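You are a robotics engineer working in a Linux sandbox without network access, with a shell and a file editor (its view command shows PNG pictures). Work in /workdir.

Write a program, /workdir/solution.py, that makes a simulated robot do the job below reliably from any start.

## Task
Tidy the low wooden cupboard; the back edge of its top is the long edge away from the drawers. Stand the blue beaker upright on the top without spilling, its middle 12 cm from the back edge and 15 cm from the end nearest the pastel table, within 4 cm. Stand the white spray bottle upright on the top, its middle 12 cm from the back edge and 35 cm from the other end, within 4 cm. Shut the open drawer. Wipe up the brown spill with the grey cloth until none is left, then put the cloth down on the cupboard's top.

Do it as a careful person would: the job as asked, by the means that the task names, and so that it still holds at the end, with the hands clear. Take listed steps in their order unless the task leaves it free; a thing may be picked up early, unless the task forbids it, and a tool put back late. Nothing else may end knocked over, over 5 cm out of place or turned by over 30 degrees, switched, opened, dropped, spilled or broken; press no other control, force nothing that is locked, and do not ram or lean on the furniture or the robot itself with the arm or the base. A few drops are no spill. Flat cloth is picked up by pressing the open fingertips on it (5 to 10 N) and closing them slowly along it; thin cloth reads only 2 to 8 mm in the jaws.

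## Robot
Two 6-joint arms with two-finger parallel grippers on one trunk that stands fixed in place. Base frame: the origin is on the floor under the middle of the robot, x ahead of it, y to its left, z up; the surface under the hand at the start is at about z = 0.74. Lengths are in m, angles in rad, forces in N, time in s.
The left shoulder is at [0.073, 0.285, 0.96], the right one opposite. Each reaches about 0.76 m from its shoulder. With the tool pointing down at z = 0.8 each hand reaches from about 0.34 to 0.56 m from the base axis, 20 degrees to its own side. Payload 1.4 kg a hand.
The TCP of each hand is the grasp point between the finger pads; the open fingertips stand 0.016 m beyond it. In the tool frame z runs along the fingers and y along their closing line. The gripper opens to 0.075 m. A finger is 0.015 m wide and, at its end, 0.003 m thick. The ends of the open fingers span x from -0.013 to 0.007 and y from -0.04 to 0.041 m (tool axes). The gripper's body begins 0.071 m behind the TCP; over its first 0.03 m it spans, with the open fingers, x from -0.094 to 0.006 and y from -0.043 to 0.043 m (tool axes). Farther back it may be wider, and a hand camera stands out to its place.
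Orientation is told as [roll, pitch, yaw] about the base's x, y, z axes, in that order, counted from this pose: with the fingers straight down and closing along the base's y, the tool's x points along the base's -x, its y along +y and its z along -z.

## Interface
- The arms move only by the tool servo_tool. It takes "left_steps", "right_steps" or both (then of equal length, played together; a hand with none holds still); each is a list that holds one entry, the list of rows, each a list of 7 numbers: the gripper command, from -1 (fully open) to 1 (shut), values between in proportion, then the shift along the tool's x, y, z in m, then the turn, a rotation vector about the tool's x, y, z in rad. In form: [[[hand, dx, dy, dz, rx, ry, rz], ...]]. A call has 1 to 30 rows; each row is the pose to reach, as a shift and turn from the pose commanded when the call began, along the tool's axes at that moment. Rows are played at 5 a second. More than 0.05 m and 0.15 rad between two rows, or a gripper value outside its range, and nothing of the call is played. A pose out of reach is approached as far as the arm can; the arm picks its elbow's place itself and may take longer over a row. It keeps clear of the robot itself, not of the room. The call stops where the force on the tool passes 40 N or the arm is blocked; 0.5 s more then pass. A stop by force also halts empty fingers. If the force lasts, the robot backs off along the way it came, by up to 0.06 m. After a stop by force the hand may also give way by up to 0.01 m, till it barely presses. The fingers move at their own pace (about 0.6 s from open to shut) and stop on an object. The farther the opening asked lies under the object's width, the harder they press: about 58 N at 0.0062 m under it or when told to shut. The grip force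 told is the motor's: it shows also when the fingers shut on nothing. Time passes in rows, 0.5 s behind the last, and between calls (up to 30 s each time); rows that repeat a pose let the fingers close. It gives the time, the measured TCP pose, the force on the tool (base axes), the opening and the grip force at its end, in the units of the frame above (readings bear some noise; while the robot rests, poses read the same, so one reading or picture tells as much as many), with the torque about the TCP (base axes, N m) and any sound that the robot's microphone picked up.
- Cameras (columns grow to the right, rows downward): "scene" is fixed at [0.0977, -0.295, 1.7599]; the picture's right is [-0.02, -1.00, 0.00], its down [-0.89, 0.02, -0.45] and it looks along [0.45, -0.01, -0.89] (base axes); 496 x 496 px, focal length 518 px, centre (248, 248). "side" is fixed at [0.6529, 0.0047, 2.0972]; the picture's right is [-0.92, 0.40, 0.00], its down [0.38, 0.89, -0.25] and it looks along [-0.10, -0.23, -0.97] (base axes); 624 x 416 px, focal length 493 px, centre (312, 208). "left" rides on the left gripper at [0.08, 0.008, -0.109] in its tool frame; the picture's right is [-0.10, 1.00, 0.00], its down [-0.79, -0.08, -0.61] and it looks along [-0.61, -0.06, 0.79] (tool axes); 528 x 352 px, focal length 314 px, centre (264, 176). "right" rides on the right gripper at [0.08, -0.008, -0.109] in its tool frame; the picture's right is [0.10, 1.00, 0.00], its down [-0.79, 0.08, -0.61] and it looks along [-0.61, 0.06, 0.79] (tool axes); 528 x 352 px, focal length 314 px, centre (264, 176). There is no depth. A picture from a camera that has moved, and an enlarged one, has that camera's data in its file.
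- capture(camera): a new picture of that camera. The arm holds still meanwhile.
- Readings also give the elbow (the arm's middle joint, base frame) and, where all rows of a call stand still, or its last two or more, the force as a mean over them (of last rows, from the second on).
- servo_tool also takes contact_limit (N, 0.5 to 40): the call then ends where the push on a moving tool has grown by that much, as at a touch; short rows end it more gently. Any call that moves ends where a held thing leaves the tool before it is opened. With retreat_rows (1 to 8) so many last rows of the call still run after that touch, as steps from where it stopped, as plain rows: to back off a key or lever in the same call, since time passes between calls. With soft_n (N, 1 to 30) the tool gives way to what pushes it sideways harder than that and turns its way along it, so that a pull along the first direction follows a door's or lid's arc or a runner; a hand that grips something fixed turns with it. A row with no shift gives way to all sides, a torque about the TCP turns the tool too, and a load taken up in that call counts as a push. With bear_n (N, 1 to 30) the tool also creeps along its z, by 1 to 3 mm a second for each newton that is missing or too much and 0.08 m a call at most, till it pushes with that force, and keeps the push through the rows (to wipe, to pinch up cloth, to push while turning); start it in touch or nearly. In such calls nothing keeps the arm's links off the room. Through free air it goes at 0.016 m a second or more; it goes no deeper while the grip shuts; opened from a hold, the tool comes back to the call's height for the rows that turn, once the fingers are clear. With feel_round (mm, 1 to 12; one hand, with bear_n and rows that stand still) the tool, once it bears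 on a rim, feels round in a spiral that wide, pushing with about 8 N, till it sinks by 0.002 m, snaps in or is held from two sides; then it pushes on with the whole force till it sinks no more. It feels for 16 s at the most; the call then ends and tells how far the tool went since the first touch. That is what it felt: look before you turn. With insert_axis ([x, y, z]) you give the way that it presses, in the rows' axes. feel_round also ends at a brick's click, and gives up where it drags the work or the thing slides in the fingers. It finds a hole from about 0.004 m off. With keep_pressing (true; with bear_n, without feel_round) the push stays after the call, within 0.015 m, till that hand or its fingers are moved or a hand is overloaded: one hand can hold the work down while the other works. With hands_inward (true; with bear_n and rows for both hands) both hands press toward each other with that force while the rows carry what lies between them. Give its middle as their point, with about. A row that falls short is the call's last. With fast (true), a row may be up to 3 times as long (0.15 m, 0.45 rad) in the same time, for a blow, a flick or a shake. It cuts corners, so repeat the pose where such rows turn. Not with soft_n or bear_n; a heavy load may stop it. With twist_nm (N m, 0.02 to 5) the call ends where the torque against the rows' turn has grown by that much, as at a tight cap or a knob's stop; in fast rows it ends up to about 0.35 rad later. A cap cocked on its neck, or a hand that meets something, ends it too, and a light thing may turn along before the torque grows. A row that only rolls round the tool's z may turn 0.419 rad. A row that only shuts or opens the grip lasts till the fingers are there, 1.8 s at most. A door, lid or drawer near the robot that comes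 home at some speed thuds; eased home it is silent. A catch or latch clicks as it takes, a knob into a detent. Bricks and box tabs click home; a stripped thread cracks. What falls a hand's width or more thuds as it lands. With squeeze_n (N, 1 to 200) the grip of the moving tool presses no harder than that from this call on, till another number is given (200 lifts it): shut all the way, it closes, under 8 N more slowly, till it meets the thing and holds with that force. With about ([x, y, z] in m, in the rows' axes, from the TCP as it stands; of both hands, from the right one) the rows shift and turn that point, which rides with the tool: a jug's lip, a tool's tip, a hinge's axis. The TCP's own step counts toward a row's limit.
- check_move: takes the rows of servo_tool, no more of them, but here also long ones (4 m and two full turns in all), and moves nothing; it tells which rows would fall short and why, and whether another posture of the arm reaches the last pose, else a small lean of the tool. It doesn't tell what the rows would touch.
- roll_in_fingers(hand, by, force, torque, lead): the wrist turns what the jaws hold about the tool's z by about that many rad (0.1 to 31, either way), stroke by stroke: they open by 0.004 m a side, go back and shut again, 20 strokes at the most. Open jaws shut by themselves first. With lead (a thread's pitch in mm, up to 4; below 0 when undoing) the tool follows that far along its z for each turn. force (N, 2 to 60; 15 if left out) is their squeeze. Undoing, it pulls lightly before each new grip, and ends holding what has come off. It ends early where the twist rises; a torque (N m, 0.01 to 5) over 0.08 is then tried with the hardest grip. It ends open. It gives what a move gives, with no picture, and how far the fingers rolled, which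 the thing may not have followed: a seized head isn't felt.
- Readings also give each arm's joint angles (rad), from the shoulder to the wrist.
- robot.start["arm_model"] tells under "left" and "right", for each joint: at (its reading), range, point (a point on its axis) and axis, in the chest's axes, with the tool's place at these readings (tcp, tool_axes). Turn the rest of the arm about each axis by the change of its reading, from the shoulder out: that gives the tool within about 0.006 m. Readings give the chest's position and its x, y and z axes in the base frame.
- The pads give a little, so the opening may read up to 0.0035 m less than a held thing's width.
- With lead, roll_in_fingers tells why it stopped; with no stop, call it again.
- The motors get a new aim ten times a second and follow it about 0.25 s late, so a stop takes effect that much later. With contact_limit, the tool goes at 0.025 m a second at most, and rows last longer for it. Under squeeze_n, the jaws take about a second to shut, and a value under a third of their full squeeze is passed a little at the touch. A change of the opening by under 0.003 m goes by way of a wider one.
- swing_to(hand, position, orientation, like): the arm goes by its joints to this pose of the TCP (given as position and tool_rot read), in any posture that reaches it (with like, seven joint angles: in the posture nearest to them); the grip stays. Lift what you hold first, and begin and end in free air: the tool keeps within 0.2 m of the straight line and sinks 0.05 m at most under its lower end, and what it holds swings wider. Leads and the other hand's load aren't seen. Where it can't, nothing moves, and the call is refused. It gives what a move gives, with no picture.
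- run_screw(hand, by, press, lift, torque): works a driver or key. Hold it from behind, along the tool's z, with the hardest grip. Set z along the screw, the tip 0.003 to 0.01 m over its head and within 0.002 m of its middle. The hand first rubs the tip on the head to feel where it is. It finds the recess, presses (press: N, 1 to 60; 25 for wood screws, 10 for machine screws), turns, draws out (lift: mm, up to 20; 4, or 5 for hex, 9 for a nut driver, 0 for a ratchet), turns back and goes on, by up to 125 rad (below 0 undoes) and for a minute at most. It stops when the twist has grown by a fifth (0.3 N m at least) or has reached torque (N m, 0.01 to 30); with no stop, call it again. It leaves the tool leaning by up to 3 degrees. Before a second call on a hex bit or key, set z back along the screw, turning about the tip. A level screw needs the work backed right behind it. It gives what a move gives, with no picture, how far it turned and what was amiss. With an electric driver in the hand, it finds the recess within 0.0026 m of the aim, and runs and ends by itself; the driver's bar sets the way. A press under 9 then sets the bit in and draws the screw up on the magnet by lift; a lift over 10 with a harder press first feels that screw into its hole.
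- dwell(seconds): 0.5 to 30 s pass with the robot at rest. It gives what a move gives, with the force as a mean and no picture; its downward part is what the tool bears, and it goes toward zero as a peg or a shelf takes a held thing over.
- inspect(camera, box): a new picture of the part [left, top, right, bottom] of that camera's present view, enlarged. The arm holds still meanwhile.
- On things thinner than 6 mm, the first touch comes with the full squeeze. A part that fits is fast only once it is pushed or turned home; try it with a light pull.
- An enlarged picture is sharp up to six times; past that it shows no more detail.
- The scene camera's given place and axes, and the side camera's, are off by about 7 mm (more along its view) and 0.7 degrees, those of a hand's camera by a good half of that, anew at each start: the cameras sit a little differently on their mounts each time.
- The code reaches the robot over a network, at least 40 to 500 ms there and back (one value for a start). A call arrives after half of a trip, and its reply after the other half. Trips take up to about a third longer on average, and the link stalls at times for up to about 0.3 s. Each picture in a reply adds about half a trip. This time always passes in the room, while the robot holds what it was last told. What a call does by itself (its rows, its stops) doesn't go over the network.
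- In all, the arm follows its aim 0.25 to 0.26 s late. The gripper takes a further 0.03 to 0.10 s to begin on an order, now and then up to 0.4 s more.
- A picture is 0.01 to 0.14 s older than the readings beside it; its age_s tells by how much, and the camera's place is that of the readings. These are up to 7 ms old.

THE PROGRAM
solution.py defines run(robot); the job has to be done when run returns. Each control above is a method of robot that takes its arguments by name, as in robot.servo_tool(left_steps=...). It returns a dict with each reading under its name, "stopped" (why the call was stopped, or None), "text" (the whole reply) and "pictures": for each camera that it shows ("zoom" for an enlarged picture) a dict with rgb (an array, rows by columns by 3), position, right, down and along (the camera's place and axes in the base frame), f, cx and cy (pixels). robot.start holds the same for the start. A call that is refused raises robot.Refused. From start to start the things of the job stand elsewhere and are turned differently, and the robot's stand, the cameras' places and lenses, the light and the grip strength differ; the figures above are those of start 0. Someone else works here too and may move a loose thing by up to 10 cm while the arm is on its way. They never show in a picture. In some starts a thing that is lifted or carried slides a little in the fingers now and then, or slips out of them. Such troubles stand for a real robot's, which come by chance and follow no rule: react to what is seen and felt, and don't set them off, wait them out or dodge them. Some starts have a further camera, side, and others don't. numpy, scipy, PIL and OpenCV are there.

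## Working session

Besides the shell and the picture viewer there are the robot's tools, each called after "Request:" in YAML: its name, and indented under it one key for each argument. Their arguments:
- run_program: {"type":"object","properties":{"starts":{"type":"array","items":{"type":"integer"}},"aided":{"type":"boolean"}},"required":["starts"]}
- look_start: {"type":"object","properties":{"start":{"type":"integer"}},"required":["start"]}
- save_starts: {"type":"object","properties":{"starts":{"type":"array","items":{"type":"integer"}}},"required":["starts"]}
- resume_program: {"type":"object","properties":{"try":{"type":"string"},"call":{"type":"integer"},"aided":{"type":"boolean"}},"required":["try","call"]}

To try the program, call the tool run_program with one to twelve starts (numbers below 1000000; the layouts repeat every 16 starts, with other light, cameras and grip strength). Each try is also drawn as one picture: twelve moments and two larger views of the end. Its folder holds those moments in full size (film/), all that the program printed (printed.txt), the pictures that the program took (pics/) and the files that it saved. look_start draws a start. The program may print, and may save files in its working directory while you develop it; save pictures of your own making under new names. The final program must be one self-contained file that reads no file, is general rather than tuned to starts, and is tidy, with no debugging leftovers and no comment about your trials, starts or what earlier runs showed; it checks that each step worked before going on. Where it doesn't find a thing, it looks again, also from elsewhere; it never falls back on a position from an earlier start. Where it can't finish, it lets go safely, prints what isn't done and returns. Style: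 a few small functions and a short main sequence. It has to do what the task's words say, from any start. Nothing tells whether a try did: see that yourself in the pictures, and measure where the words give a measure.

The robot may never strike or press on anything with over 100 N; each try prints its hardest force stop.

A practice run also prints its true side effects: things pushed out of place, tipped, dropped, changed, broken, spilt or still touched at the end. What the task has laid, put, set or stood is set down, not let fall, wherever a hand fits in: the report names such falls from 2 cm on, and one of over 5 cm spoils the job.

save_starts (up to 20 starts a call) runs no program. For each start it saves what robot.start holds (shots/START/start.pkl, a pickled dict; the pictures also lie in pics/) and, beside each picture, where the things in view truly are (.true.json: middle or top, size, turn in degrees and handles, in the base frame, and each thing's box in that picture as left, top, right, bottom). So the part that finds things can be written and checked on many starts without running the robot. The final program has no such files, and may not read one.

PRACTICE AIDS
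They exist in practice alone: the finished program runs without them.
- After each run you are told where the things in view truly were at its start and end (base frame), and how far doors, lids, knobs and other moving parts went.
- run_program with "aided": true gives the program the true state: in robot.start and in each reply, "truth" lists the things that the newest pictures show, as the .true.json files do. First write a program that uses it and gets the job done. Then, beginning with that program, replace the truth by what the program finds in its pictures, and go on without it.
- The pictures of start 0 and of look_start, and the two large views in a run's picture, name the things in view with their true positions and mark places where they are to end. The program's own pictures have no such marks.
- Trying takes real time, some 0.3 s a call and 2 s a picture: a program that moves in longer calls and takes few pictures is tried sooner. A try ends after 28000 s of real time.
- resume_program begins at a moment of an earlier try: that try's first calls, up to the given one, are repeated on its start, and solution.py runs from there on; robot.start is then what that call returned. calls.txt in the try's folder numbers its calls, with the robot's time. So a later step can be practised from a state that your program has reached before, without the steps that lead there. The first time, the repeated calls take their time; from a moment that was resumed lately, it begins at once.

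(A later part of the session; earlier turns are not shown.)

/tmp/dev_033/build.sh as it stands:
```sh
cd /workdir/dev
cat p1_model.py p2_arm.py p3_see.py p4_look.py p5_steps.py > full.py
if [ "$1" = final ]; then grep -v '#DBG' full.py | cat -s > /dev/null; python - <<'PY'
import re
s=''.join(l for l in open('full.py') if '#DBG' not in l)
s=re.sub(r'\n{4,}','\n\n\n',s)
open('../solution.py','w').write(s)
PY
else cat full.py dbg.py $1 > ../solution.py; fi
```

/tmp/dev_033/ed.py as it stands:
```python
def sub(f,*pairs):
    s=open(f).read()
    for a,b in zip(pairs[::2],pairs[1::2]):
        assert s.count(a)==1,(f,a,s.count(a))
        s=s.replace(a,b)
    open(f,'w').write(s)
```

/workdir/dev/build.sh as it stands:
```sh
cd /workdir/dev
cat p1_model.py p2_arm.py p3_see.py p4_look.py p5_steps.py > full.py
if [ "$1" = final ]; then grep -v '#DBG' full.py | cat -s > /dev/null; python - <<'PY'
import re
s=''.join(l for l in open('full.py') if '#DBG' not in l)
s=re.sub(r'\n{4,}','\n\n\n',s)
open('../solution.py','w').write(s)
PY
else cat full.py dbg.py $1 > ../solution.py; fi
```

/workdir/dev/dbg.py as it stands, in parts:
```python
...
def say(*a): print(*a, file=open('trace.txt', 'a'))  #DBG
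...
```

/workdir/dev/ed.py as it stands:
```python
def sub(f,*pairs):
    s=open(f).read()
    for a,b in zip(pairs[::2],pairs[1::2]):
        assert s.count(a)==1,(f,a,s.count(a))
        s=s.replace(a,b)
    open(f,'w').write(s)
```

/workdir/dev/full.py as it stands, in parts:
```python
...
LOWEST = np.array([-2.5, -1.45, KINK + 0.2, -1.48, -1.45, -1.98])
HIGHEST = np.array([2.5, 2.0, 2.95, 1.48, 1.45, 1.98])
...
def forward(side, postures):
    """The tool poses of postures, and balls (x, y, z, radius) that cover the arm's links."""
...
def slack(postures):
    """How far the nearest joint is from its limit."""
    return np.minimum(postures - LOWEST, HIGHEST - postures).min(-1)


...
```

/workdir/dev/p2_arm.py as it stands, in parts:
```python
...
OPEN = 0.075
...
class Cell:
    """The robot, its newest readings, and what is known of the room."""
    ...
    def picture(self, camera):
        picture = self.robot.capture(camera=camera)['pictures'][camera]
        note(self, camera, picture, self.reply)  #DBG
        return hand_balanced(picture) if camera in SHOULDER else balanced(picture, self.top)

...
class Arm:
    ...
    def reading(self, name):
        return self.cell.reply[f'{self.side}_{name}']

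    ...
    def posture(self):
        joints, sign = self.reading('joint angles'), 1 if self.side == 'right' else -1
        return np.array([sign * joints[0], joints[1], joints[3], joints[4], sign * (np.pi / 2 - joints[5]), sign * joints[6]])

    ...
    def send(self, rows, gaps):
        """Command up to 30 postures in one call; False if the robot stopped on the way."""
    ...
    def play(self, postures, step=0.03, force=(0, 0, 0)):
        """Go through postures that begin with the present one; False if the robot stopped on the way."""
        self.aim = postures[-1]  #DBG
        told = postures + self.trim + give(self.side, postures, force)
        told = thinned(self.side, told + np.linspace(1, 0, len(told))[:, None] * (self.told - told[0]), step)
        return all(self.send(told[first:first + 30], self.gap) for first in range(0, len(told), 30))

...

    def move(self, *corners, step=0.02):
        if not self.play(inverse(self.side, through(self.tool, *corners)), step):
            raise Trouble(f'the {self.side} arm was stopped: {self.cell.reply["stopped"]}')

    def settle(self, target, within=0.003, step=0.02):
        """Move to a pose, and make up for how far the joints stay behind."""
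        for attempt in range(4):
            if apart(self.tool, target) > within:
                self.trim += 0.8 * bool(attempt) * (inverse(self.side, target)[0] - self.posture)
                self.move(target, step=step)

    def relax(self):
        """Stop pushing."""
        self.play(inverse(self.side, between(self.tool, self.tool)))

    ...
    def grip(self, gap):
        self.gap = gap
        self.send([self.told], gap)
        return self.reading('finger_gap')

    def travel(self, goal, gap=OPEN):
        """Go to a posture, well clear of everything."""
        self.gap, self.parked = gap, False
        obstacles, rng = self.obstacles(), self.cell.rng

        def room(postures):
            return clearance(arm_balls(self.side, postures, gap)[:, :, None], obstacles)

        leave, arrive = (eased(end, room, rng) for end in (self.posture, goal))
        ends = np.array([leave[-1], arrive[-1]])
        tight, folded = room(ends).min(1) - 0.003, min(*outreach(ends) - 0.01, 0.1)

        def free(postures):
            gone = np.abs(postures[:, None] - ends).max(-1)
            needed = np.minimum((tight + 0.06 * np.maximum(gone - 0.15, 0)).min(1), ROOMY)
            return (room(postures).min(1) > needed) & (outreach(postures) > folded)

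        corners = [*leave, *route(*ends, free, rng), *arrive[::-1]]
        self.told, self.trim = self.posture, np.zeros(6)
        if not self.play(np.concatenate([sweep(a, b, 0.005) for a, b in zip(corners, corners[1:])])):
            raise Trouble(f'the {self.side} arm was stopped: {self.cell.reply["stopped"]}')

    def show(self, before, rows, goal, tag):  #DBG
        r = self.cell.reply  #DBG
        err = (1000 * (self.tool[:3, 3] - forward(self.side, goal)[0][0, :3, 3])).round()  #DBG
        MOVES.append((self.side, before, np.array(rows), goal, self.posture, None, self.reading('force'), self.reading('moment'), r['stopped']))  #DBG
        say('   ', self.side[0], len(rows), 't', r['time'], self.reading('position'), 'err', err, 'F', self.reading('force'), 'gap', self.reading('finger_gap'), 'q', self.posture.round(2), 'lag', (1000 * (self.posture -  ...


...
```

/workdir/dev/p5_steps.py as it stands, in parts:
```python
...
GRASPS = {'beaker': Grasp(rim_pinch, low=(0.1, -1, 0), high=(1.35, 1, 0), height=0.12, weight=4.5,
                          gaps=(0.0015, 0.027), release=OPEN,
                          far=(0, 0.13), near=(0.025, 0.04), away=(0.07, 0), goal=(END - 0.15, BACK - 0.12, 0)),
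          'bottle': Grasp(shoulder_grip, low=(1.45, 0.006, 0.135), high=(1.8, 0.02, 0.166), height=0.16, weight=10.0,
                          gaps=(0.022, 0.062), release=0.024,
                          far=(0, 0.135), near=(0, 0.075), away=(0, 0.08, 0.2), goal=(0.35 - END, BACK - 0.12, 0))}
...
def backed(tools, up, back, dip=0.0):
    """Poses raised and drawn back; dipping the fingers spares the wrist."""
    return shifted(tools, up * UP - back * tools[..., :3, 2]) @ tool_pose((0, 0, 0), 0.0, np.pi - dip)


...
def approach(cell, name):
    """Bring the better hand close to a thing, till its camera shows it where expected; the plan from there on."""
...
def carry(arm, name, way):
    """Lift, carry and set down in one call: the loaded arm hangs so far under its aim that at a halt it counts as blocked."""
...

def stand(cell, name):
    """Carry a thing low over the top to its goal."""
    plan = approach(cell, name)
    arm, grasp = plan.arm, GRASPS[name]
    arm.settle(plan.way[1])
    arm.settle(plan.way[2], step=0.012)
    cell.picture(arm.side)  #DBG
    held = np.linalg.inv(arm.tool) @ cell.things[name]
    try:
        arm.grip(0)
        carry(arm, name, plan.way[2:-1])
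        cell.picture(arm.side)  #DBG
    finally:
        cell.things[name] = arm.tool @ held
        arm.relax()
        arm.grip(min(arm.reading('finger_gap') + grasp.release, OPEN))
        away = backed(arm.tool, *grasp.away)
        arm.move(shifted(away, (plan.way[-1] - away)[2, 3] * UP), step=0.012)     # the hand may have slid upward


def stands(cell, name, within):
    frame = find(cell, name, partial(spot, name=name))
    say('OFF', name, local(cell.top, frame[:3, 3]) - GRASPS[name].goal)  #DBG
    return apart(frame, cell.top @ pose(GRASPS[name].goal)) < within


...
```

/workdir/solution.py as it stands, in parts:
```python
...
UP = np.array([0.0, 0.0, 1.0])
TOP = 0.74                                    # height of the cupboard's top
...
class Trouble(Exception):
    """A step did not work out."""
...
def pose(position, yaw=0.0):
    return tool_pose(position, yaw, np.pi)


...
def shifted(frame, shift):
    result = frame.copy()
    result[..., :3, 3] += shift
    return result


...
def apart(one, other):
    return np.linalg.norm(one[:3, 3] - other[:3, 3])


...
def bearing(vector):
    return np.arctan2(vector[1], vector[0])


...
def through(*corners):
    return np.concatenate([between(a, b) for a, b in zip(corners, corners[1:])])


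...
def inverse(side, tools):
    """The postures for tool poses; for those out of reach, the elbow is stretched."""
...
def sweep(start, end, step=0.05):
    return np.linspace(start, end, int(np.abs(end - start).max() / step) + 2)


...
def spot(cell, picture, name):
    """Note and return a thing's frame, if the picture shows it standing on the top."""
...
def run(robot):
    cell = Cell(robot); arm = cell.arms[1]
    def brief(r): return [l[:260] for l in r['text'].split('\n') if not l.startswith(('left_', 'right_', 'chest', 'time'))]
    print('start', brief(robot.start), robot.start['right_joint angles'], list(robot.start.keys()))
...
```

```bash
cd /workdir/dev; cat > e.py <<'E'
from ed import sub
sub('p2_arm.py', '''    def travel(self, goal, gap=OPEN):
        """Go to a posture, well clear of everything."""
''', '''    def unjam(self):
        """Swing back a joint that has been pushed to its end, where the arm follows no rows."""
        tool = forward(self.side, np.clip(self.posture, LOWEST, HIGHEST))[0][0]
        angles = Rotation.from_matrix(tool[:3, :3] * [-1, 1, -1]).as_euler('xyz')
        self.cell.reply = self.cell.robot.swing_to(hand=self.side, position=tool[:3, 3].tolist(), orientation=angles.tolist(),
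                                                   like=self.reading('joint angles'))
        say('UNJAM', self.posture)  #DBG

    def travel(self, goal, gap=OPEN):
        """Go to a posture, well clear of everything."""
        if slack(self.posture) < -0.05:
            self.unjam()
''', "if not l.startswith(('left', 'right', 'chest', 'time'))]", "if not l.startswith(('left_', 'right_', 'chest', 'time'))]")
E
python e.py; cat > x_stuck.py <<'E'


def run(robot):
    cell = Cell(robot); arm = cell.arms[1]
    def brief(r): return [l[:260] for l in r['text'].split('\n') if not l.startswith(('left_', 'right_', 'chest', 'time'))]
    print(arm.posture, slack(arm.posture), arm.tool[:3, 3])
    arm.unjam()
    print(brief(cell.reply), arm.posture, arm.tool[:3, 3], cell.reply['time'])
    for dq in ((0, 0, 0, 0.05, 0, 0), (0, -0.05, 0, 0, 0, 0)):
        arm.told = arm.posture
        rows = np.array([arm.posture + np.array(dq) * k for k in (1, 2)])
        arm.send(rows, OPEN)
        print(dq, brief(cell.reply), arm.posture.round(3), (arm.posture - rows[-1]).round(3))
E
bash build.sh x_stuck.py
```

```text
(no output)
```

Request:
resume_program:
  try: "052_start218"
  call: 47

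```text
start 218: the program ran to its end; ended at 116 s after 3 calls; force stops 0; side effects: none; picture: runs/054_start218/film.png
truly, at the start (base frame, m): water beaker middle [0.631, -0.565, 0.805], turned -62.0 degrees; low cupboard top top [0.506, -0.435, 0.74], turned -135.0 degrees; cleaning spray middle [0.772, -0.385, 0.875], turned 63.0 degrees; top low cupboard drawer middle [0.371, -0.301, 0.355], slid to 0.1 (shut 0.0, open 0.365); dusting rag middle [0.637, -0.173, 0.743]; sponge middle [0.366, -0.511, 0.756]; right low cupboard door middle [0.181, -0.425, 0.61], turned to 0.0 degrees (shut 0.0, open 108.0); lid middle [-0.065, -0.843, 0.877], turned -135.0 degrees; spare rice jar middle [-0.065, -0.843, 0.807], turned -135.0 degrees; left low cupboard door middle [0.496, -0.11, 0.61], turned to 0.0 degrees (shut 0.0, open 108.0)
truly, at the end (base frame, m): water beaker middle [0.379, -0.717, 0.805], turned -83.0 degrees; low cupboard top top [0.506, -0.435, 0.74], turned -135.0 degrees; cleaning spray middle [0.775, -0.402, 0.875], turned 28.0 degrees; top low cupboard drawer middle [0.371, -0.301, 0.355], slid to 0.1 (shut 0.0, open 0.365); dusting rag middle [0.637, -0.173, 0.743]; cleaning spray trigger middle [0.742, -0.419, 0.965], turned to -0.0 degrees (shut 0.0, open 20.0); sponge middle [0.366, -0.511, 0.756]
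truly, parts that move: top low cupboard drawer slides from 0 (shut) to 365 (open) mm: 100 at the start, 100 to 100 on the way, 100 at the end; right low cupboard door turns from 0 (shut) to 108 (open) degrees: 0 at the start, 0 to 0 on the way, 0 at the end; left low cupboard door turns from 0 (shut) to 108 (open) degrees: 0 at the start, 0 to 0 on the way, 0 at the end; cleaning spray trigger turns from 0 (shut) to 20 (open) degrees: -0 at the start, -0 to -0 on the way, -0 at the end
[-0.398   0.833   1.826  -1.567   0.5868 -0.206 ] -0.08699999999999997 [ 0.6414 -0.4532  1.0115]
['stops so far: 1'] [-0.4     0.834   1.826  -1.487   0.5848 -0.206 ] [ 0.6451 -0.4561  0.993 ] 113.5
(0, 0, 0, 0.05, 0, 0) ["right joints allow a turn about the tool's z of: [2.094, -1.745]", 'stops so far: 1'] [-0.398  0.834  1.826 -1.396  0.587 -0.208] [ 0.002  0.     0.    -0.009  0.002 -0.002]
(0, -0.05, 0, 0, 0, 0) ["right joints allow a turn about the tool's z of: [2.094, -1.745]", 'stops so far: 1'] [-0.398  0.742  1.826 -1.382  0.587 -0.206] [0.    0.008 0.    0.014 0.    0.002]
```

```bash
cd /workdir/dev; cat > e.py <<'E'
from ed import sub
sub('p2_arm.py', '''    def move(self, *corners, step=0.02):
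        if not self.play(inverse(self.side, through(self.tool, *corners)), step):
            raise Trouble(f'the {self.side} arm was stopped: {self.cell.reply["stopped"]}')
''', '''    def follow(self, postures, step=0.03):
        """Go through postures in free air, and check that the hand has arrived."""
        if not self.play(postures, step) or apart(self.tool, forward(self.side, postures[-1])[0][0]) > 0.06:
            raise Trouble(f'the {self.side} arm was held up')

    def move(self, *corners, step=0.02):
        self.follow(inverse(self.side, through(self.tool, *corners)), step)
''', '''        if not self.play(np.concatenate([sweep(a, b, 0.005) for a, b in zip(corners, corners[1:])])):
            raise Trouble(f'the {self.side} arm was stopped: {self.cell.reply["stopped"]}')
''', '''        self.follow(np.concatenate([sweep(a, b, 0.005) for a, b in zip(corners, corners[1:])]))
''', "('left_', 'right_', 'chest', 'time')", "('left_', 'right_', 'chest', 'time', 'left joints', 'right joints')",
'''        self.send([self.told], gap)
        return self.reading('finger_gap')
''', '''        self.send([self.told], gap)
''')
s=open('p5_steps.py').read()
a=s.index("def stand(cell"); b=s.index("def stands(cell")
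s=s[:a]+'''def let_go(arm, name, planned):
    """Open the fingers and draw back to the planned height; if the thing has slipped out, rise instead and look for it."""
    grasp = GRASPS[name]
    arm.relax()
    gap, away = arm.reading('finger_gap'), backed(arm.tool, *grasp.away)
    arm.grip(min(gap + grasp.release, OPEN))
    if gap > grasp.gaps[0]:
        arm.move(shifted(away, (planned - away)[2, 3] * UP), step=0.012)
    else:
        arm.move(shifted(away, 0.04 * UP), step=0.012)
        spot(arm.cell, arm.cell.picture('scene'), name)


def stand(cell, name):
    """Carry a thing low over the top to its goal."""
    plan = approach(cell, name)
    arm = plan.arm
    arm.settle(plan.way[1])
    arm.settle(plan.way[2], step=0.012)
    cell.picture(arm.side)  #DBG
    held = np.linalg.inv(arm.tool) @ cell.things[name]
    try:
        arm.grip(0)
        carry(arm, name, plan.way[2:-1])
    finally:
        cell.picture(arm.side); cell.picture('scene')  #DBG
        carried = arm.tool @ held
        cell.things[name] = pose((*carried[:2, 3], TOP), bearing(carried[:3, 0]))
        let_go(arm, name, plan.way[-1])


'''+s[b:]
open('p5_steps.py','w').write(s)
E
python e.py; grep -n "= arm.grip\|arm.grip(.*) [<>]" p*.py; bash build.sh; python -m py_compile ../solution.py && echo ok
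python - <<'E'
import glob,re
# largest end errors of free moves in recent runs
out=[]
for f in glob.glob('/workdir/runs/0[45]*/trace.txt'):
    if '052_start218' in f or '/050' in f: continue
    step=''
    for l in open(f):
        if l.startswith('STEP'): step=l[5:22].strip()
        m=re.match(r'\s+[lr] (\d+) t (\S+) .*err \[(.*?)\]',l)
        if m and m[1]!='30' and 'stopped' not in l:
            e=sum(float(x)**2 for x in m[3].split())**.5
            out.append((round(e),f[14:28],step,m[1],m[2]))
for o in sorted(out)[-14:]: print(o)
E
```

```text
ok
(169, '041_start150/t', 'wipe up the spill', '7', '378.0')
(176, '041_start150/t', 'wipe up the spill', '6', '352.7')
(179, '041_start150/t', 'wipe up the spill', '7', '361.1')
(185, '041_start150/t', 'wipe up the spill', '6', '479.9')
(205, '041_start150/t', 'wipe up the spill', '8', '521.1')
(206, '041_start150/t', 'wipe up the spill', '8', '503.6')
(212, '041_start150/t', 'wipe up the spill', '7', '508.0')
(213, '041_start150/t', 'wipe up the spill', '7', '516.7')
(218, '041_start150/t', 'wipe up the spill', '7', '499.4')
(221, '041_start150/t', 'wipe up the spill', '7', '512.3')
(231, '041_start150/t', 'wipe up the spill', '7', '490.6')
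(234, '041_start150/t', 'wipe up the spill', '7', '495.1')
(331, '044_start162/t', 'shut the drawer', '3', '263.3')
(363, '041_start144/t', 'wipe up the spill', '10', '358.1')
```

```bash
cd /workdir/dev; cat > t_err.py <<'E'
import glob,re,sys
out=[]
for r in sys.argv[1:]:
  for f in glob.glob(f'/workdir/runs/{r}*/trace.txt'):
    if '052_start218' in f: continue
    step=''
    for l in open(f):
        if l.startswith('STEP'): step=l[5:22].strip()
        m=re.match(r'\s+[lr] (\d+) t (\S+) .*err \[(.*?)\]',l)
        if m and m[1]!='30' and 'stopped' not in l:
            e=sum(float(x)**2 for x in m[3].split())**.5
            out.append((round(e),f[14:28],step,m[1],m[2]))
        if 'out of reach' in l: print(f[14:28],step,l[4:18],l[l.index('as the arm can')+14:][:150].strip())
for o in sorted(out)[-6:]: print(o)
E
python t_err.py 045 049 051 052
```

```text
Traceback (most recent call last):
  File "/workdir/dev/t_err.py", line 13, in <module>
    if 'out of reach' in l: print(f[14:28],step,l[4:18],l[l.index('as the arm can')+14:][:150].strip())
                                                          ~~~~~~~^^^^^^^^^^^^^^^^^^
ValueError: substring not found
```

Request:
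run_program:
  starts: [218,186,234,160,208,224,67,211,227,250]

```text
start 218: the program ran to its end; ended at 333 s after 174 calls; force stops 0; side effects: none; picture: runs/055_start218/film.png
truly, at the start (base frame, m): water beaker middle [0.631, -0.565, 0.805], turned -62.0 degrees; low cupboard top top [0.506, -0.435, 0.74], turned -135.0 degrees; cleaning spray middle [0.772, -0.385, 0.875], turned 63.0 degrees; top low cupboard drawer middle [0.371, -0.301, 0.355], slid to 0.1 (shut 0.0, open 0.365); dusting rag middle [0.637, -0.173, 0.743]; sponge middle [0.366, -0.511, 0.756]; right low cupboard door middle [0.181, -0.425, 0.61], turned to 0.0 degrees (shut 0.0, open 108.0); lid middle [-0.065, -0.843, 0.877], turned -135.0 degrees; spare rice jar middle [-0.065, -0.843, 0.807], turned -135.0 degrees; left low cupboard door middle [0.496, -0.11, 0.61], turned to 0.0 degrees (shut 0.0, open 108.0)
truly, at the end (base frame, m): water beaker middle [0.376, -0.722, 0.805], turned -99.0 degrees; low cupboard top top [0.506, -0.435, 0.74], turned -135.0 degrees; cleaning spray middle [0.642, -0.438, 0.875], turned -17.0 degrees; top low cupboard drawer middle [0.442, -0.371, 0.355], slid to -0.0 (shut 0.0, open 0.365); dusting rag middle [0.599, -0.205, 0.755]; lid middle [-0.065, -0.843, 0.877], turned -135.0 degrees
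truly, parts that move: top low cupboard drawer slides from 0 (shut) to 365 (open) mm: 100 at the start, -0 to 100 on the way, -0 at the end; right low cupboard door turns from 0 (shut) to 108 (open) degrees: 0 at the start, 0 to 0 on the way, 0 at the end; left low cupboard door turns from 0 (shut) to 108 (open) degrees: 0 at the start, 0 to 0 on the way, 0 at the end; cleaning spray trigger turns from 0 (shut) to 20 (open) degrees: -0 at the start, -0 to -0 on the way, -0 at the end
Done: stand the beaker at its place
Done: stand the bottle at its place
Done: shut the drawer
Done: wipe up the spill and put the cloth down

start 186: the program ran to its end; ended at 280 s after 137 calls; force stops 0; side effects: none; picture: runs/055_start186/film.png
truly, at the start (base frame, m): water beaker middle [0.632, -0.565, 0.805], turned -62.0 degrees; low cupboard top top [0.506, -0.435, 0.74], turned -135.0 degrees; cleaning spray middle [0.772, -0.385, 0.875], turned 63.0 degrees; top low cupboard drawer middle [0.371, -0.3, 0.355], slid to 0.1 (shut 0.0, open 0.365); dusting rag middle [0.637, -0.172, 0.743]; sponge middle [0.366, -0.51, 0.756]; right low cupboard door middle [0.181, -0.425, 0.61], turned to 0.0 degrees (shut 0.0, open 108.0); spare rice jar middle [-0.065, -0.843, 0.807], turned -135.0 degrees; left low cupboard door middle [0.496, -0.11, 0.61], turned to 0.0 degrees (shut 0.0, open 108.0)
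truly, at the end (base frame, m): water beaker middle [0.377, -0.718, 0.805], turned -84.0 degrees; low cupboard top top [0.506, -0.435, 0.74], turned -135.0 degrees; cleaning spray middle [0.643, -0.458, 0.875], turned -6.0 degrees; top low cupboard drawer middle [0.442, -0.371, 0.355], slid to -0.0 (shut 0.0, open 0.365); dusting rag middle [0.596, -0.183, 0.75]
truly, parts that move: top low cupboard drawer slides from 0 (shut) to 365 (open) mm: 100 at the start, -0 to 100 on the way, -0 at the end; right low cupboard door turns from 0 (shut) to 108 (open) degrees: 0 at the start, 0 to 0 on the way, 0 at the end; left low cupboard door turns from 0 (shut) to 108 (open) degrees: 0 at the start, 0 to 0 on the way, 0 at the end; cleaning spray trigger turns from 0 (shut) to 20 (open) degrees: -0 at the start, -0 to -0 on the way, -0 at the end
Done: stand the beaker at its place
Done: stand the bottle at its place
Done: shut the drawer
Done: wipe up the spill and put the cloth down

start 234: the program ran to its end; ended at 421 s after 197 calls; force stops 0; side effects: none; picture: runs/055_start234/film.png
truly, at the start (base frame, m): water beaker middle [0.632, -0.565, 0.805], turned -62.0 degrees; low cupboard top top [0.506, -0.435, 0.74], turned -135.0 degrees; cleaning spray middle [0.772, -0.385, 0.875], turned 63.0 degrees; top low cupboard drawer middle [0.371, -0.3, 0.355], slid to 0.1 (shut 0.0, open 0.365); dusting rag middle [0.637, -0.172, 0.743]; sponge middle [0.366, -0.51, 0.756]; right low cupboard door middle [0.181, -0.425, 0.61], turned to 0.0 degrees (shut 0.0, open 108.0); lid middle [-0.065, -0.843, 0.877], turned -135.0 degrees; spare rice jar middle [-0.065, -0.843, 0.807], turned -135.0 degrees; left low cupboard door middle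 [0.496, -0.11, 0.61], turned to 0.0 degrees (shut 0.0, open 108.0)
truly, at the end (base frame, m): water beaker middle [0.378, -0.718, 0.805], turned -82.0 degrees; low cupboard top top [0.506, -0.435, 0.74], turned -135.0 degrees; cleaning spray middle [0.625, -0.445, 0.875], turned -26.0 degrees; top low cupboard drawer middle [0.442, -0.371, 0.355], slid to -0.0 (shut 0.0, open 0.365); dusting rag middle [0.604, -0.225, 0.754]; lid middle [-0.065, -0.843, 0.877], turned -135.0 degrees
truly, parts that move: top low cupboard drawer slides from 0 (shut) to 365 (open) mm: 100 at the start, -0 to 100 on the way, -0 at the end; right low cupboard door turns from 0 (shut) to 108 (open) degrees: 0 at the start, 0 to 0 on the way, 0 at the end; left low cupboard door turns from 0 (shut) to 108 (open) degrees: 0 at the start, 0 to 0 on the way, 0 at the end; cleaning spray trigger turns from 0 (shut) to 20 (open) degrees: -0 at the start, -0 to -0 on the way, -0 at the end
Trouble: the bottle is not in the fingers
Trouble: the bottle is not in the fingers
Done: stand the beaker at its place
Done: stand the bottle at its place
Done: shut the drawer
Done: wipe up the spill and put the cloth down

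start 160: the program ran to its end; ended at 372 s after 169 calls; force stops 0; side effects: none; picture: runs/055_start160/film.png
truly, at the start (base frame, m): water beaker middle [0.464, -0.585, 0.805], turned 99.0 degrees; low cupboard top top [0.506, -0.364, 0.74], turned -135.0 degrees; cleaning spray middle [0.787, -0.207, 0.875], turned 121.0 degrees; top low cupboard drawer middle [0.371, -0.23, 0.355], slid to 0.1 (shut 0.0, open 0.365); dusting rag middle [0.637, -0.102, 0.743]; sponge middle [0.385, -0.421, 0.756]; lid middle [-0.065, -0.772, 0.877], turned -135.0 degrees; spare rice jar middle [-0.065, -0.772, 0.807], turned -135.0 degrees; left low cupboard door middle [0.496, -0.039, 0.61], turned to 0.0 degrees (shut 0.0, open 108.0); right low cupboard door middle [0.181, -0.355, 0.61], turned to 0.0 degrees (shut 0.0, open 108.0)
truly, at the end (base frame, m): water beaker middle [0.367, -0.646, 0.805], turned 80.0 degrees; low cupboard top top [0.506, -0.364, 0.74], turned -135.0 degrees; cleaning spray middle [0.647, -0.361, 0.875], turned 127.0 degrees; top low cupboard drawer middle [0.442, -0.301, 0.355], slid to -0.0 (shut 0.0, open 0.365); dusting rag middle [0.594, -0.135, 0.756]
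truly, parts that move: top low cupboard drawer slides from 0 (shut) to 365 (open) mm: 100 at the start, -0 to 100 on the way, -0 at the end; left low cupboard door turns from 0 (shut) to 108 (open) degrees: 0 at the start, 0 to 0 on the way, 0 at the end; right low cupboard door turns from 0 (shut) to 108 (open) degrees: 0 at the start, 0 to 0 on the way, 0 at the end; cleaning spray trigger turns from 0 (shut) to 20 (open) degrees: -0 at the start, -0 to -0 on the way, -0 at the end
Trouble: the beaker is not in the fingers
Done: stand the beaker at its place
Done: stand the bottle at its place
Done: shut the drawer
Done: wipe up the spill and put the cloth down

start 208: the program ran to its end; ended at 308 s after 143 calls; force stops 0; side effects: none; picture: runs/055_start208/film.png
truly, at the start (base frame, m): water beaker middle [0.464, -0.585, 0.805], turned 99.0 degrees; low cupboard top top [0.506, -0.364, 0.74], turned -135.0 degrees; cleaning spray middle [0.787, -0.207, 0.875], turned 121.0 degrees; top low cupboard drawer middle [0.371, -0.23, 0.355], slid to 0.1 (shut 0.0, open 0.365); dusting rag middle [0.637, -0.102, 0.743]; sponge middle [0.385, -0.421, 0.756]; spare rice jar middle [-0.065, -0.772, 0.807], turned -135.0 degrees; right low cupboard door middle [0.181, -0.355, 0.61], turned to 0.0 degrees (shut 0.0, open 108.0); left low cupboard door middle [0.496, -0.039, 0.61], turned to 0.0 degrees (shut 0.0, open 108.0)
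truly, at the end (base frame, m): water beaker middle [0.39, -0.637, 0.805], turned 96.0 degrees; low cupboard top top [0.506, -0.364, 0.74], turned -135.0 degrees; cleaning spray middle [0.649, -0.357, 0.875], turned 150.0 degrees; top low cupboard drawer middle [0.442, -0.301, 0.355], slid to -0.0 (shut 0.0, open 0.365); dusting rag middle [0.606, -0.124, 0.756]
truly, parts that move: top low cupboard drawer slides from 0 (shut) to 365 (open) mm: 100 at the start, -0 to 100 on the way, -0 at the end; right low cupboard door turns from 0 (shut) to 108 (open) degrees: 0 at the start, 0 to 0 on the way, 0 at the end; left low cupboard door turns from 0 (shut) to 108 (open) degrees: 0 at the start, 0 to 0 on the way, 0 at the end; cleaning spray trigger turns from 0 (shut) to 20 (open) degrees: -0 at the start, -0 to -0 on the way, -0 at the end
Done: stand the beaker at its place
Done: stand the bottle at its place
Done: shut the drawer
Done: wipe up the spill and put the cloth down

start 224: the program ran to its end; ended at 271 s after 155 calls; force stops 1, the hardest at 40 N; side effects: none; picture: runs/055_start224/film.png
truly, at the start (base frame, m): water beaker middle [0.464, -0.585, 0.805], turned 99.0 degrees; low cupboard top top [0.506, -0.364, 0.74], turned -135.0 degrees; cleaning spray middle [0.787, -0.206, 0.875], turned 121.0 degrees; top low cupboard drawer middle [0.371, -0.23, 0.355], slid to 0.1 (shut 0.0, open 0.365); dusting rag middle [0.637, -0.102, 0.743]; sponge middle [0.385, -0.421, 0.756]; lid middle [-0.065, -0.772, 0.877], turned -135.0 degrees; spare rice jar middle [-0.065, -0.772, 0.807], turned -135.0 degrees; right low cupboard door middle [0.181, -0.355, 0.61], turned to 0.0 degrees (shut 0.0, open 108.0)
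truly, at the end (base frame, m): water beaker middle [0.381, -0.641, 0.805], turned 87.0 degrees; low cupboard top top [0.506, -0.364, 0.74], turned -135.0 degrees; cleaning spray middle [0.647, -0.365, 0.875], turned 123.0 degrees; top low cupboard drawer middle [0.442, -0.3, 0.355], slid to -0.0 (shut 0.0, open 0.365); dusting rag middle [0.599, -0.15, 0.757]; sponge middle [0.378, -0.432, 0.756]
truly, parts that move: top low cupboard drawer slides from 0 (shut) to 365 (open) mm: 100 at the start, -0 to 100 on the way, -0 at the end; right low cupboard door turns from 0 (shut) to 108 (open) degrees: 0 at the start, 0 to 0 on the way, 0 at the end; cleaning spray trigger turns from 0 (shut) to 20 (open) degrees: -0 at the start, -0 to -0 on the way, -0 at the end; left low cupboard door turns from 0 (shut) to 108 (open) degrees: 0 at the start, 0 to 0 on the way, 0 at the end
Done: stand the beaker at its place
Done: stand the bottle at its place
Done: shut the drawer
Done: wipe up the spill and put the cloth down

start 67: the program ran to its end; ended at 212 s after 78 calls; force stops 0; side effects: none; picture: runs/055_start67/film.png
truly, at the start (base frame, m): water beaker middle [0.549, -0.459, 0.805], turned -172.0 degrees; low cupboard top top [0.576, -0.293, 0.74], turned -135.0 degrees; cleaning spray middle [0.816, -0.276, 0.875], turned 155.0 degrees; top low cupboard drawer middle [0.442, -0.159, 0.355], slid to 0.1 (shut 0.0, open 0.365); dusting rag middle [0.708, -0.031, 0.743]; sponge middle [0.337, -0.47, 0.756]
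truly, at the end (base frame, m): water beaker middle [0.432, -0.577, 0.805], turned -178.0 degrees; low cupboard top top [0.576, -0.293, 0.74], turned -135.0 degrees; cleaning spray middle [0.723, -0.304, 0.875], turned 169.0 degrees; top low cupboard drawer middle [0.513, -0.23, 0.355], slid to -0.0 (shut 0.0, open 0.365); dusting rag middle [0.708, -0.031, 0.743]; right low cupboard door middle [0.251, -0.284, 0.61], turned to 0.0 degrees (shut 0.0, open 108.0)
truly, parts that move: top low cupboard drawer slides from 0 (shut) to 365 (open) mm: 100 at the start, -0 to 100 on the way, -0 at the end; cleaning spray trigger turns from 0 (shut) to 20 (open) degrees: -0 at the start, -0 to -0 on the way, -0 at the end; right low cupboard door turns from 0 (shut) to 108 (open) degrees: 0 at the start, 0 to 0 on the way, 0 at the end; left low cupboard door turns from 0 (shut) to 108 (open) degrees: 0 at the start, 0 to 0 on the way, 0 at the end; bottom low cupboard drawer slides from 0 (shut) to 365 (open) mm: 0 at the start, 0 to 0 on the way, 0 at the end
Trouble: no free way for the arm
Trouble: no free way for the arm
Trouble: no free way for the arm
Trouble: no free way for the arm
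Trouble: no free way for the arm
Trouble: no free way for the arm
Trouble: no free way for the arm
Trouble: no free way for the arm
Trouble: no free way for the arm
Trouble: no free way for the arm
Trouble: no free way for the arm
Trouble: no free way for the arm
Trouble: no free way for the arm
Trouble: no free way for the arm
Trouble: no free way for the arm
Trouble: no free way for the arm
Trouble: no free way for the arm
Trouble: no free way for the arm
Trouble: no free way for the arm
Trouble: no free way for the arm
Trouble: no free way for the arm
Trouble: no free way for the arm
Trouble: no free way for the arm
Trouble: no free way for the arm
Trouble: no free way for the arm
Trouble: no free way for the arm
Trouble: no free way for the arm
Not done: stand the beaker at its place
Not done: stand the bottle at its place
Not done: shut the drawer
Not done: wipe up the spill and put the cloth down

start 211: the program ran to its end; ended at 284 s after 141 calls; force stops 0; side effects: none; picture: runs/055_start211/film.png
truly, at the start (base frame, m): water beaker middle [0.55, -0.459, 0.805], turned -172.0 degrees; low cupboard top top [0.576, -0.293, 0.74], turned -135.0 degrees; cleaning spray middle [0.816, -0.276, 0.875], turned 155.0 degrees; top low cupboard drawer middle [0.442, -0.159, 0.355], slid to 0.1 (shut 0.0, open 0.365); dusting rag middle [0.708, -0.031, 0.743]; sponge middle [0.337, -0.469, 0.756]; right low cupboard door middle [0.251, -0.284, 0.61], turned to 0.0 degrees (shut 0.0, open 108.0)
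truly, at the end (base frame, m): water beaker middle [0.43, -0.577, 0.805], turned 172.0 degrees; low cupboard top top [0.576, -0.293, 0.74], turned -135.0 degrees; cleaning spray middle [0.724, -0.307, 0.875], turned 166.0 degrees; top low cupboard drawer middle [0.513, -0.23, 0.355], slid to -0.0 (shut 0.0, open 0.365); dusting rag middle [0.668, -0.07, 0.752]; sponge middle [0.337, -0.469, 0.756]; spare rice jar middle [0.006, -0.701, 0.807], turned -135.0 degrees
truly, parts that move: top low cupboard drawer slides from 0 (shut) to 365 (open) mm: 100 at the start, -0 to 100 on the way, -0 at the end; right low cupboard door turns from 0 (shut) to 108 (open) degrees: 0 at the start, 0 to 0 on the way, 0 at the end; cleaning spray trigger turns from 0 (shut) to 20 (open) degrees: -0 at the start, -0 to -0 on the way, -0 at the end; left low cupboard door turns from 0 (shut) to 108 (open) degrees: 0 at the start, 0 to 0 on the way, 0 at the end
Done: stand the beaker at its place
Done: stand the bottle at its place
Done: shut the drawer
Done: wipe up the spill and put the cloth down

start 227: the program ran to its end; ended at 256 s after 139 calls; force stops 0; side effects: none; picture: runs/055_start227/film.png
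truly, at the start (base frame, m): water beaker middle [0.549, -0.459, 0.805], turned -172.0 degrees; low cupboard top top [0.576, -0.293, 0.74], turned -135.0 degrees; cleaning spray middle [0.816, -0.276, 0.875], turned 155.0 degrees; top low cupboard drawer middle [0.442, -0.159, 0.355], slid to 0.1 (shut 0.0, open 0.365); dusting rag middle [0.708, -0.031, 0.743]; sponge middle [0.337, -0.47, 0.756]; right low cupboard door middle [0.251, -0.284, 0.61], turned to 0.0 degrees (shut 0.0, open 108.0)
truly, at the end (base frame, m): water beaker middle [0.43, -0.574, 0.805], turned 159.0 degrees; low cupboard top top [0.576, -0.293, 0.74], turned -135.0 degrees; cleaning spray middle [0.736, -0.305, 0.875], turned 162.0 degrees; top low cupboard drawer middle [0.513, -0.23, 0.355], slid to -0.0 (shut 0.0, open 0.365); dusting rag middle [0.665, -0.066, 0.753]
truly, parts that move: top low cupboard drawer slides from 0 (shut) to 365 (open) mm: 100 at the start, -0 to 100 on the way, -0 at the end; right low cupboard door turns from 0 (shut) to 108 (open) degrees: 0 at the start, 0 to 0 on the way, 0 at the end; cleaning spray trigger turns from 0 (shut) to 20 (open) degrees: -0 at the start, -0 to -0 on the way, -0 at the end; left low cupboard door turns from 0 (shut) to 108 (open) degrees: 0 at the start, 0 to 0 on the way, 0 at the end
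Done: stand the beaker at its place
Done: stand the bottle at its place
Done: shut the drawer
Done: wipe up the spill and put the cloth down

start 250: the program ran to its end; ended at 283 s after 150 calls; force stops 0; side effects: none; picture: runs/055_start250/film.png
truly, at the start (base frame, m): water beaker middle [0.632, -0.565, 0.805], turned -62.0 degrees; low cupboard top top [0.506, -0.435, 0.74], turned -135.0 degrees; cleaning spray middle [0.772, -0.385, 0.875], turned 63.0 degrees; top low cupboard drawer middle [0.371, -0.3, 0.355], slid to 0.1 (shut 0.0, open 0.365); dusting rag middle [0.637, -0.172, 0.743]; sponge middle [0.366, -0.51, 0.756]; right low cupboard door middle [0.181, -0.425, 0.61], turned to 0.0 degrees (shut 0.0, open 108.0); lid middle [-0.065, -0.843, 0.877], turned -135.0 degrees; spare rice jar middle [-0.065, -0.843, 0.807], turned -135.0 degrees
truly, at the end (base frame, m): water beaker middle [0.372, -0.709, 0.805], turned -89.0 degrees; low cupboard top top [0.506, -0.435, 0.74], turned -135.0 degrees; cleaning spray middle [0.64, -0.437, 0.875], turned -15.0 degrees; top low cupboard drawer middle [0.442, -0.371, 0.355], slid to -0.0 (shut 0.0, open 0.365); dusting rag middle [0.597, -0.202, 0.754]
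truly, parts that move: top low cupboard drawer slides from 0 (shut) to 365 (open) mm: 100 at the start, -0 to 100 on the way, -0 at the end; right low cupboard door turns from 0 (shut) to 108 (open) degrees: 0 at the start, 0 to 0 on the way, 0 at the end; cleaning spray trigger turns from 0 (shut) to 20 (open) degrees: -0 at the start, -0 to -0 on the way, -0 at the end; left low cupboard door turns from 0 (shut) to 108 (open) degrees: 0 at the start, 0 to 0 on the way, 0 at the end
Done: stand the beaker at its place
Done: stand the bottle at its place
Done: shut the drawer
Done: wipe up the spill and put the cloth down
```

```bash
cd /workdir; python dev/t_slip.py bottle 055; python dev/t_slip.py beaker 055; python dev/t_err.py 055
```

```text
055_218  L10 r turn 180 tilt 1.57 0.020 0.157 el 2.11 gap 36.2>36.2 dz 1 d 3 
055_234  L10 r turn 176 tilt 1.60 0.016 0.135 el 0.70 gap 42.8>42.8 dz 6 d 14 
055_234  L10 r turn 173 tilt 1.59 0.016 0.135 el 0.70 gap 46.9>0.0 dz 130 d 3 in row 13
055_67   L3  r turn  19 tilt 1.67 0.019 0.154 el 0.69 gap 43.9>41.6 dz 0 d 9 
055_211  L3  r turn  20 tilt 1.69 0.017 0.160 el 0.68 gap 42.4>38.9 dz 3 d 9 
055_227  L3  r turn  20 tilt 1.68 0.018 0.157 el 0.68 gap 46.1>46.1 dz -1 d 9 
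055_250  L10 r turn 158 tilt 1.58 0.019 0.135 el 0.72 gap 48.9>48.5 dz 8 d 12 
055_218  L10 r turn 157 tilt 1.59 0.018 0.135 el 0.72 gap 49.9>48.6 dz 8 d 14 
055_234  L10 r turn 157 tilt 1.59 0.019 0.135 el 0.72 gap 51.4>0.0 dz 135 d 3 in row 13
055_186  L10 r turn 156 tilt 1.59 0.020 0.135 el 0.72 gap 49.2>49.0 dz 8 d 13 
055_160  L0  r turn  28 tilt 1.66 0.020 0.156 el 0.75 gap 47.4>47.0 dz 2 d 21 
055_224  L0  r turn  28 tilt 1.65 0.020 0.155 el 0.76 gap 43.2>43.1 dz 2 d 22 
055_208  L0  r turn  29 tilt 1.64 0.020 0.155 el 0.74 gap 36.6>36.3 dz 4 d 21 
055_224  L0  r turn 100 tilt 0.45 0.158 0.000 el 1.32 gap 4.8>4.7 dz 4 d 11 
055_160  L0  r turn 106 tilt 0.45 -0.999 0.000 el 1.37 gap 4.5>0.0 dz 32 d 6 in row 17
055_227  L3  r turn 128 tilt 0.45 1.000 0.000 el 1.35 gap 5.1>5.0 dz 1 d 15 
055_211  L3  r turn  99 tilt 0.45 -0.884 0.000 el 1.28 gap 4.1>4.1 dz 0 d 17 
055_67   L3  r turn 113 tilt 0.45 -0.884 0.000 el 1.32 gap 5.0>4.9 dz 2 d 16 
055_160  L0  r turn  89 tilt 0.45 -0.227 0.000 el 1.40 gap 4.3>4.3 dz 1 d 8 
055_208  L0  r turn 100 tilt 0.45 0.575 0.000 el 1.29 gap 4.4>4.3 dz 4 d 10 
055_250  L10 r turn 118 tilt 0.79 -0.683 0.000 el 0.92 gap 4.9>5.0 dz 4 d 31 
055_234  L10 r turn 100 tilt 0.81 0.686 0.000 el 0.92 gap 4.3>4.4 dz 1 d 30 
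055_186  L10 r turn 124 tilt 0.81 0.478 0.000 el 0.92 gap 4.6>4.6 dz 1 d 30 
055_218  L10 r turn  89 tilt 0.82 -0.695 0.000 el 0.91 gap 5.2>5.1 dz 4 d 32 
055_start234/t wipe up the spill r 2 t 350.5 [0 : row 2 (row 2: the arm would meet the robot's body; short by 0.009 m and 0.017 rad)"]
055_start250/t wipe up the spill r 2 t 221.2 [0 : row 2 (row 2: the arm would meet the robot's body; short by 0.011 m and 0.017 rad)"]
(24, '055_start250/t', 'wipe up the spill', '2', '240.0')
(25, '055_start250/t', 'wipe up the spill', '8', '230.1')
(26, '055_start234/t', 'stand the bottle', '8', '165.0')
(27, '055_start227/t', 'stand the bottle', '6', '86.4')
(30, '055_start250/t', 'wipe up the spill', '2', '221.2')
(34, '055_start208/t', 'wipe up the spill', '4', '299.2')
```

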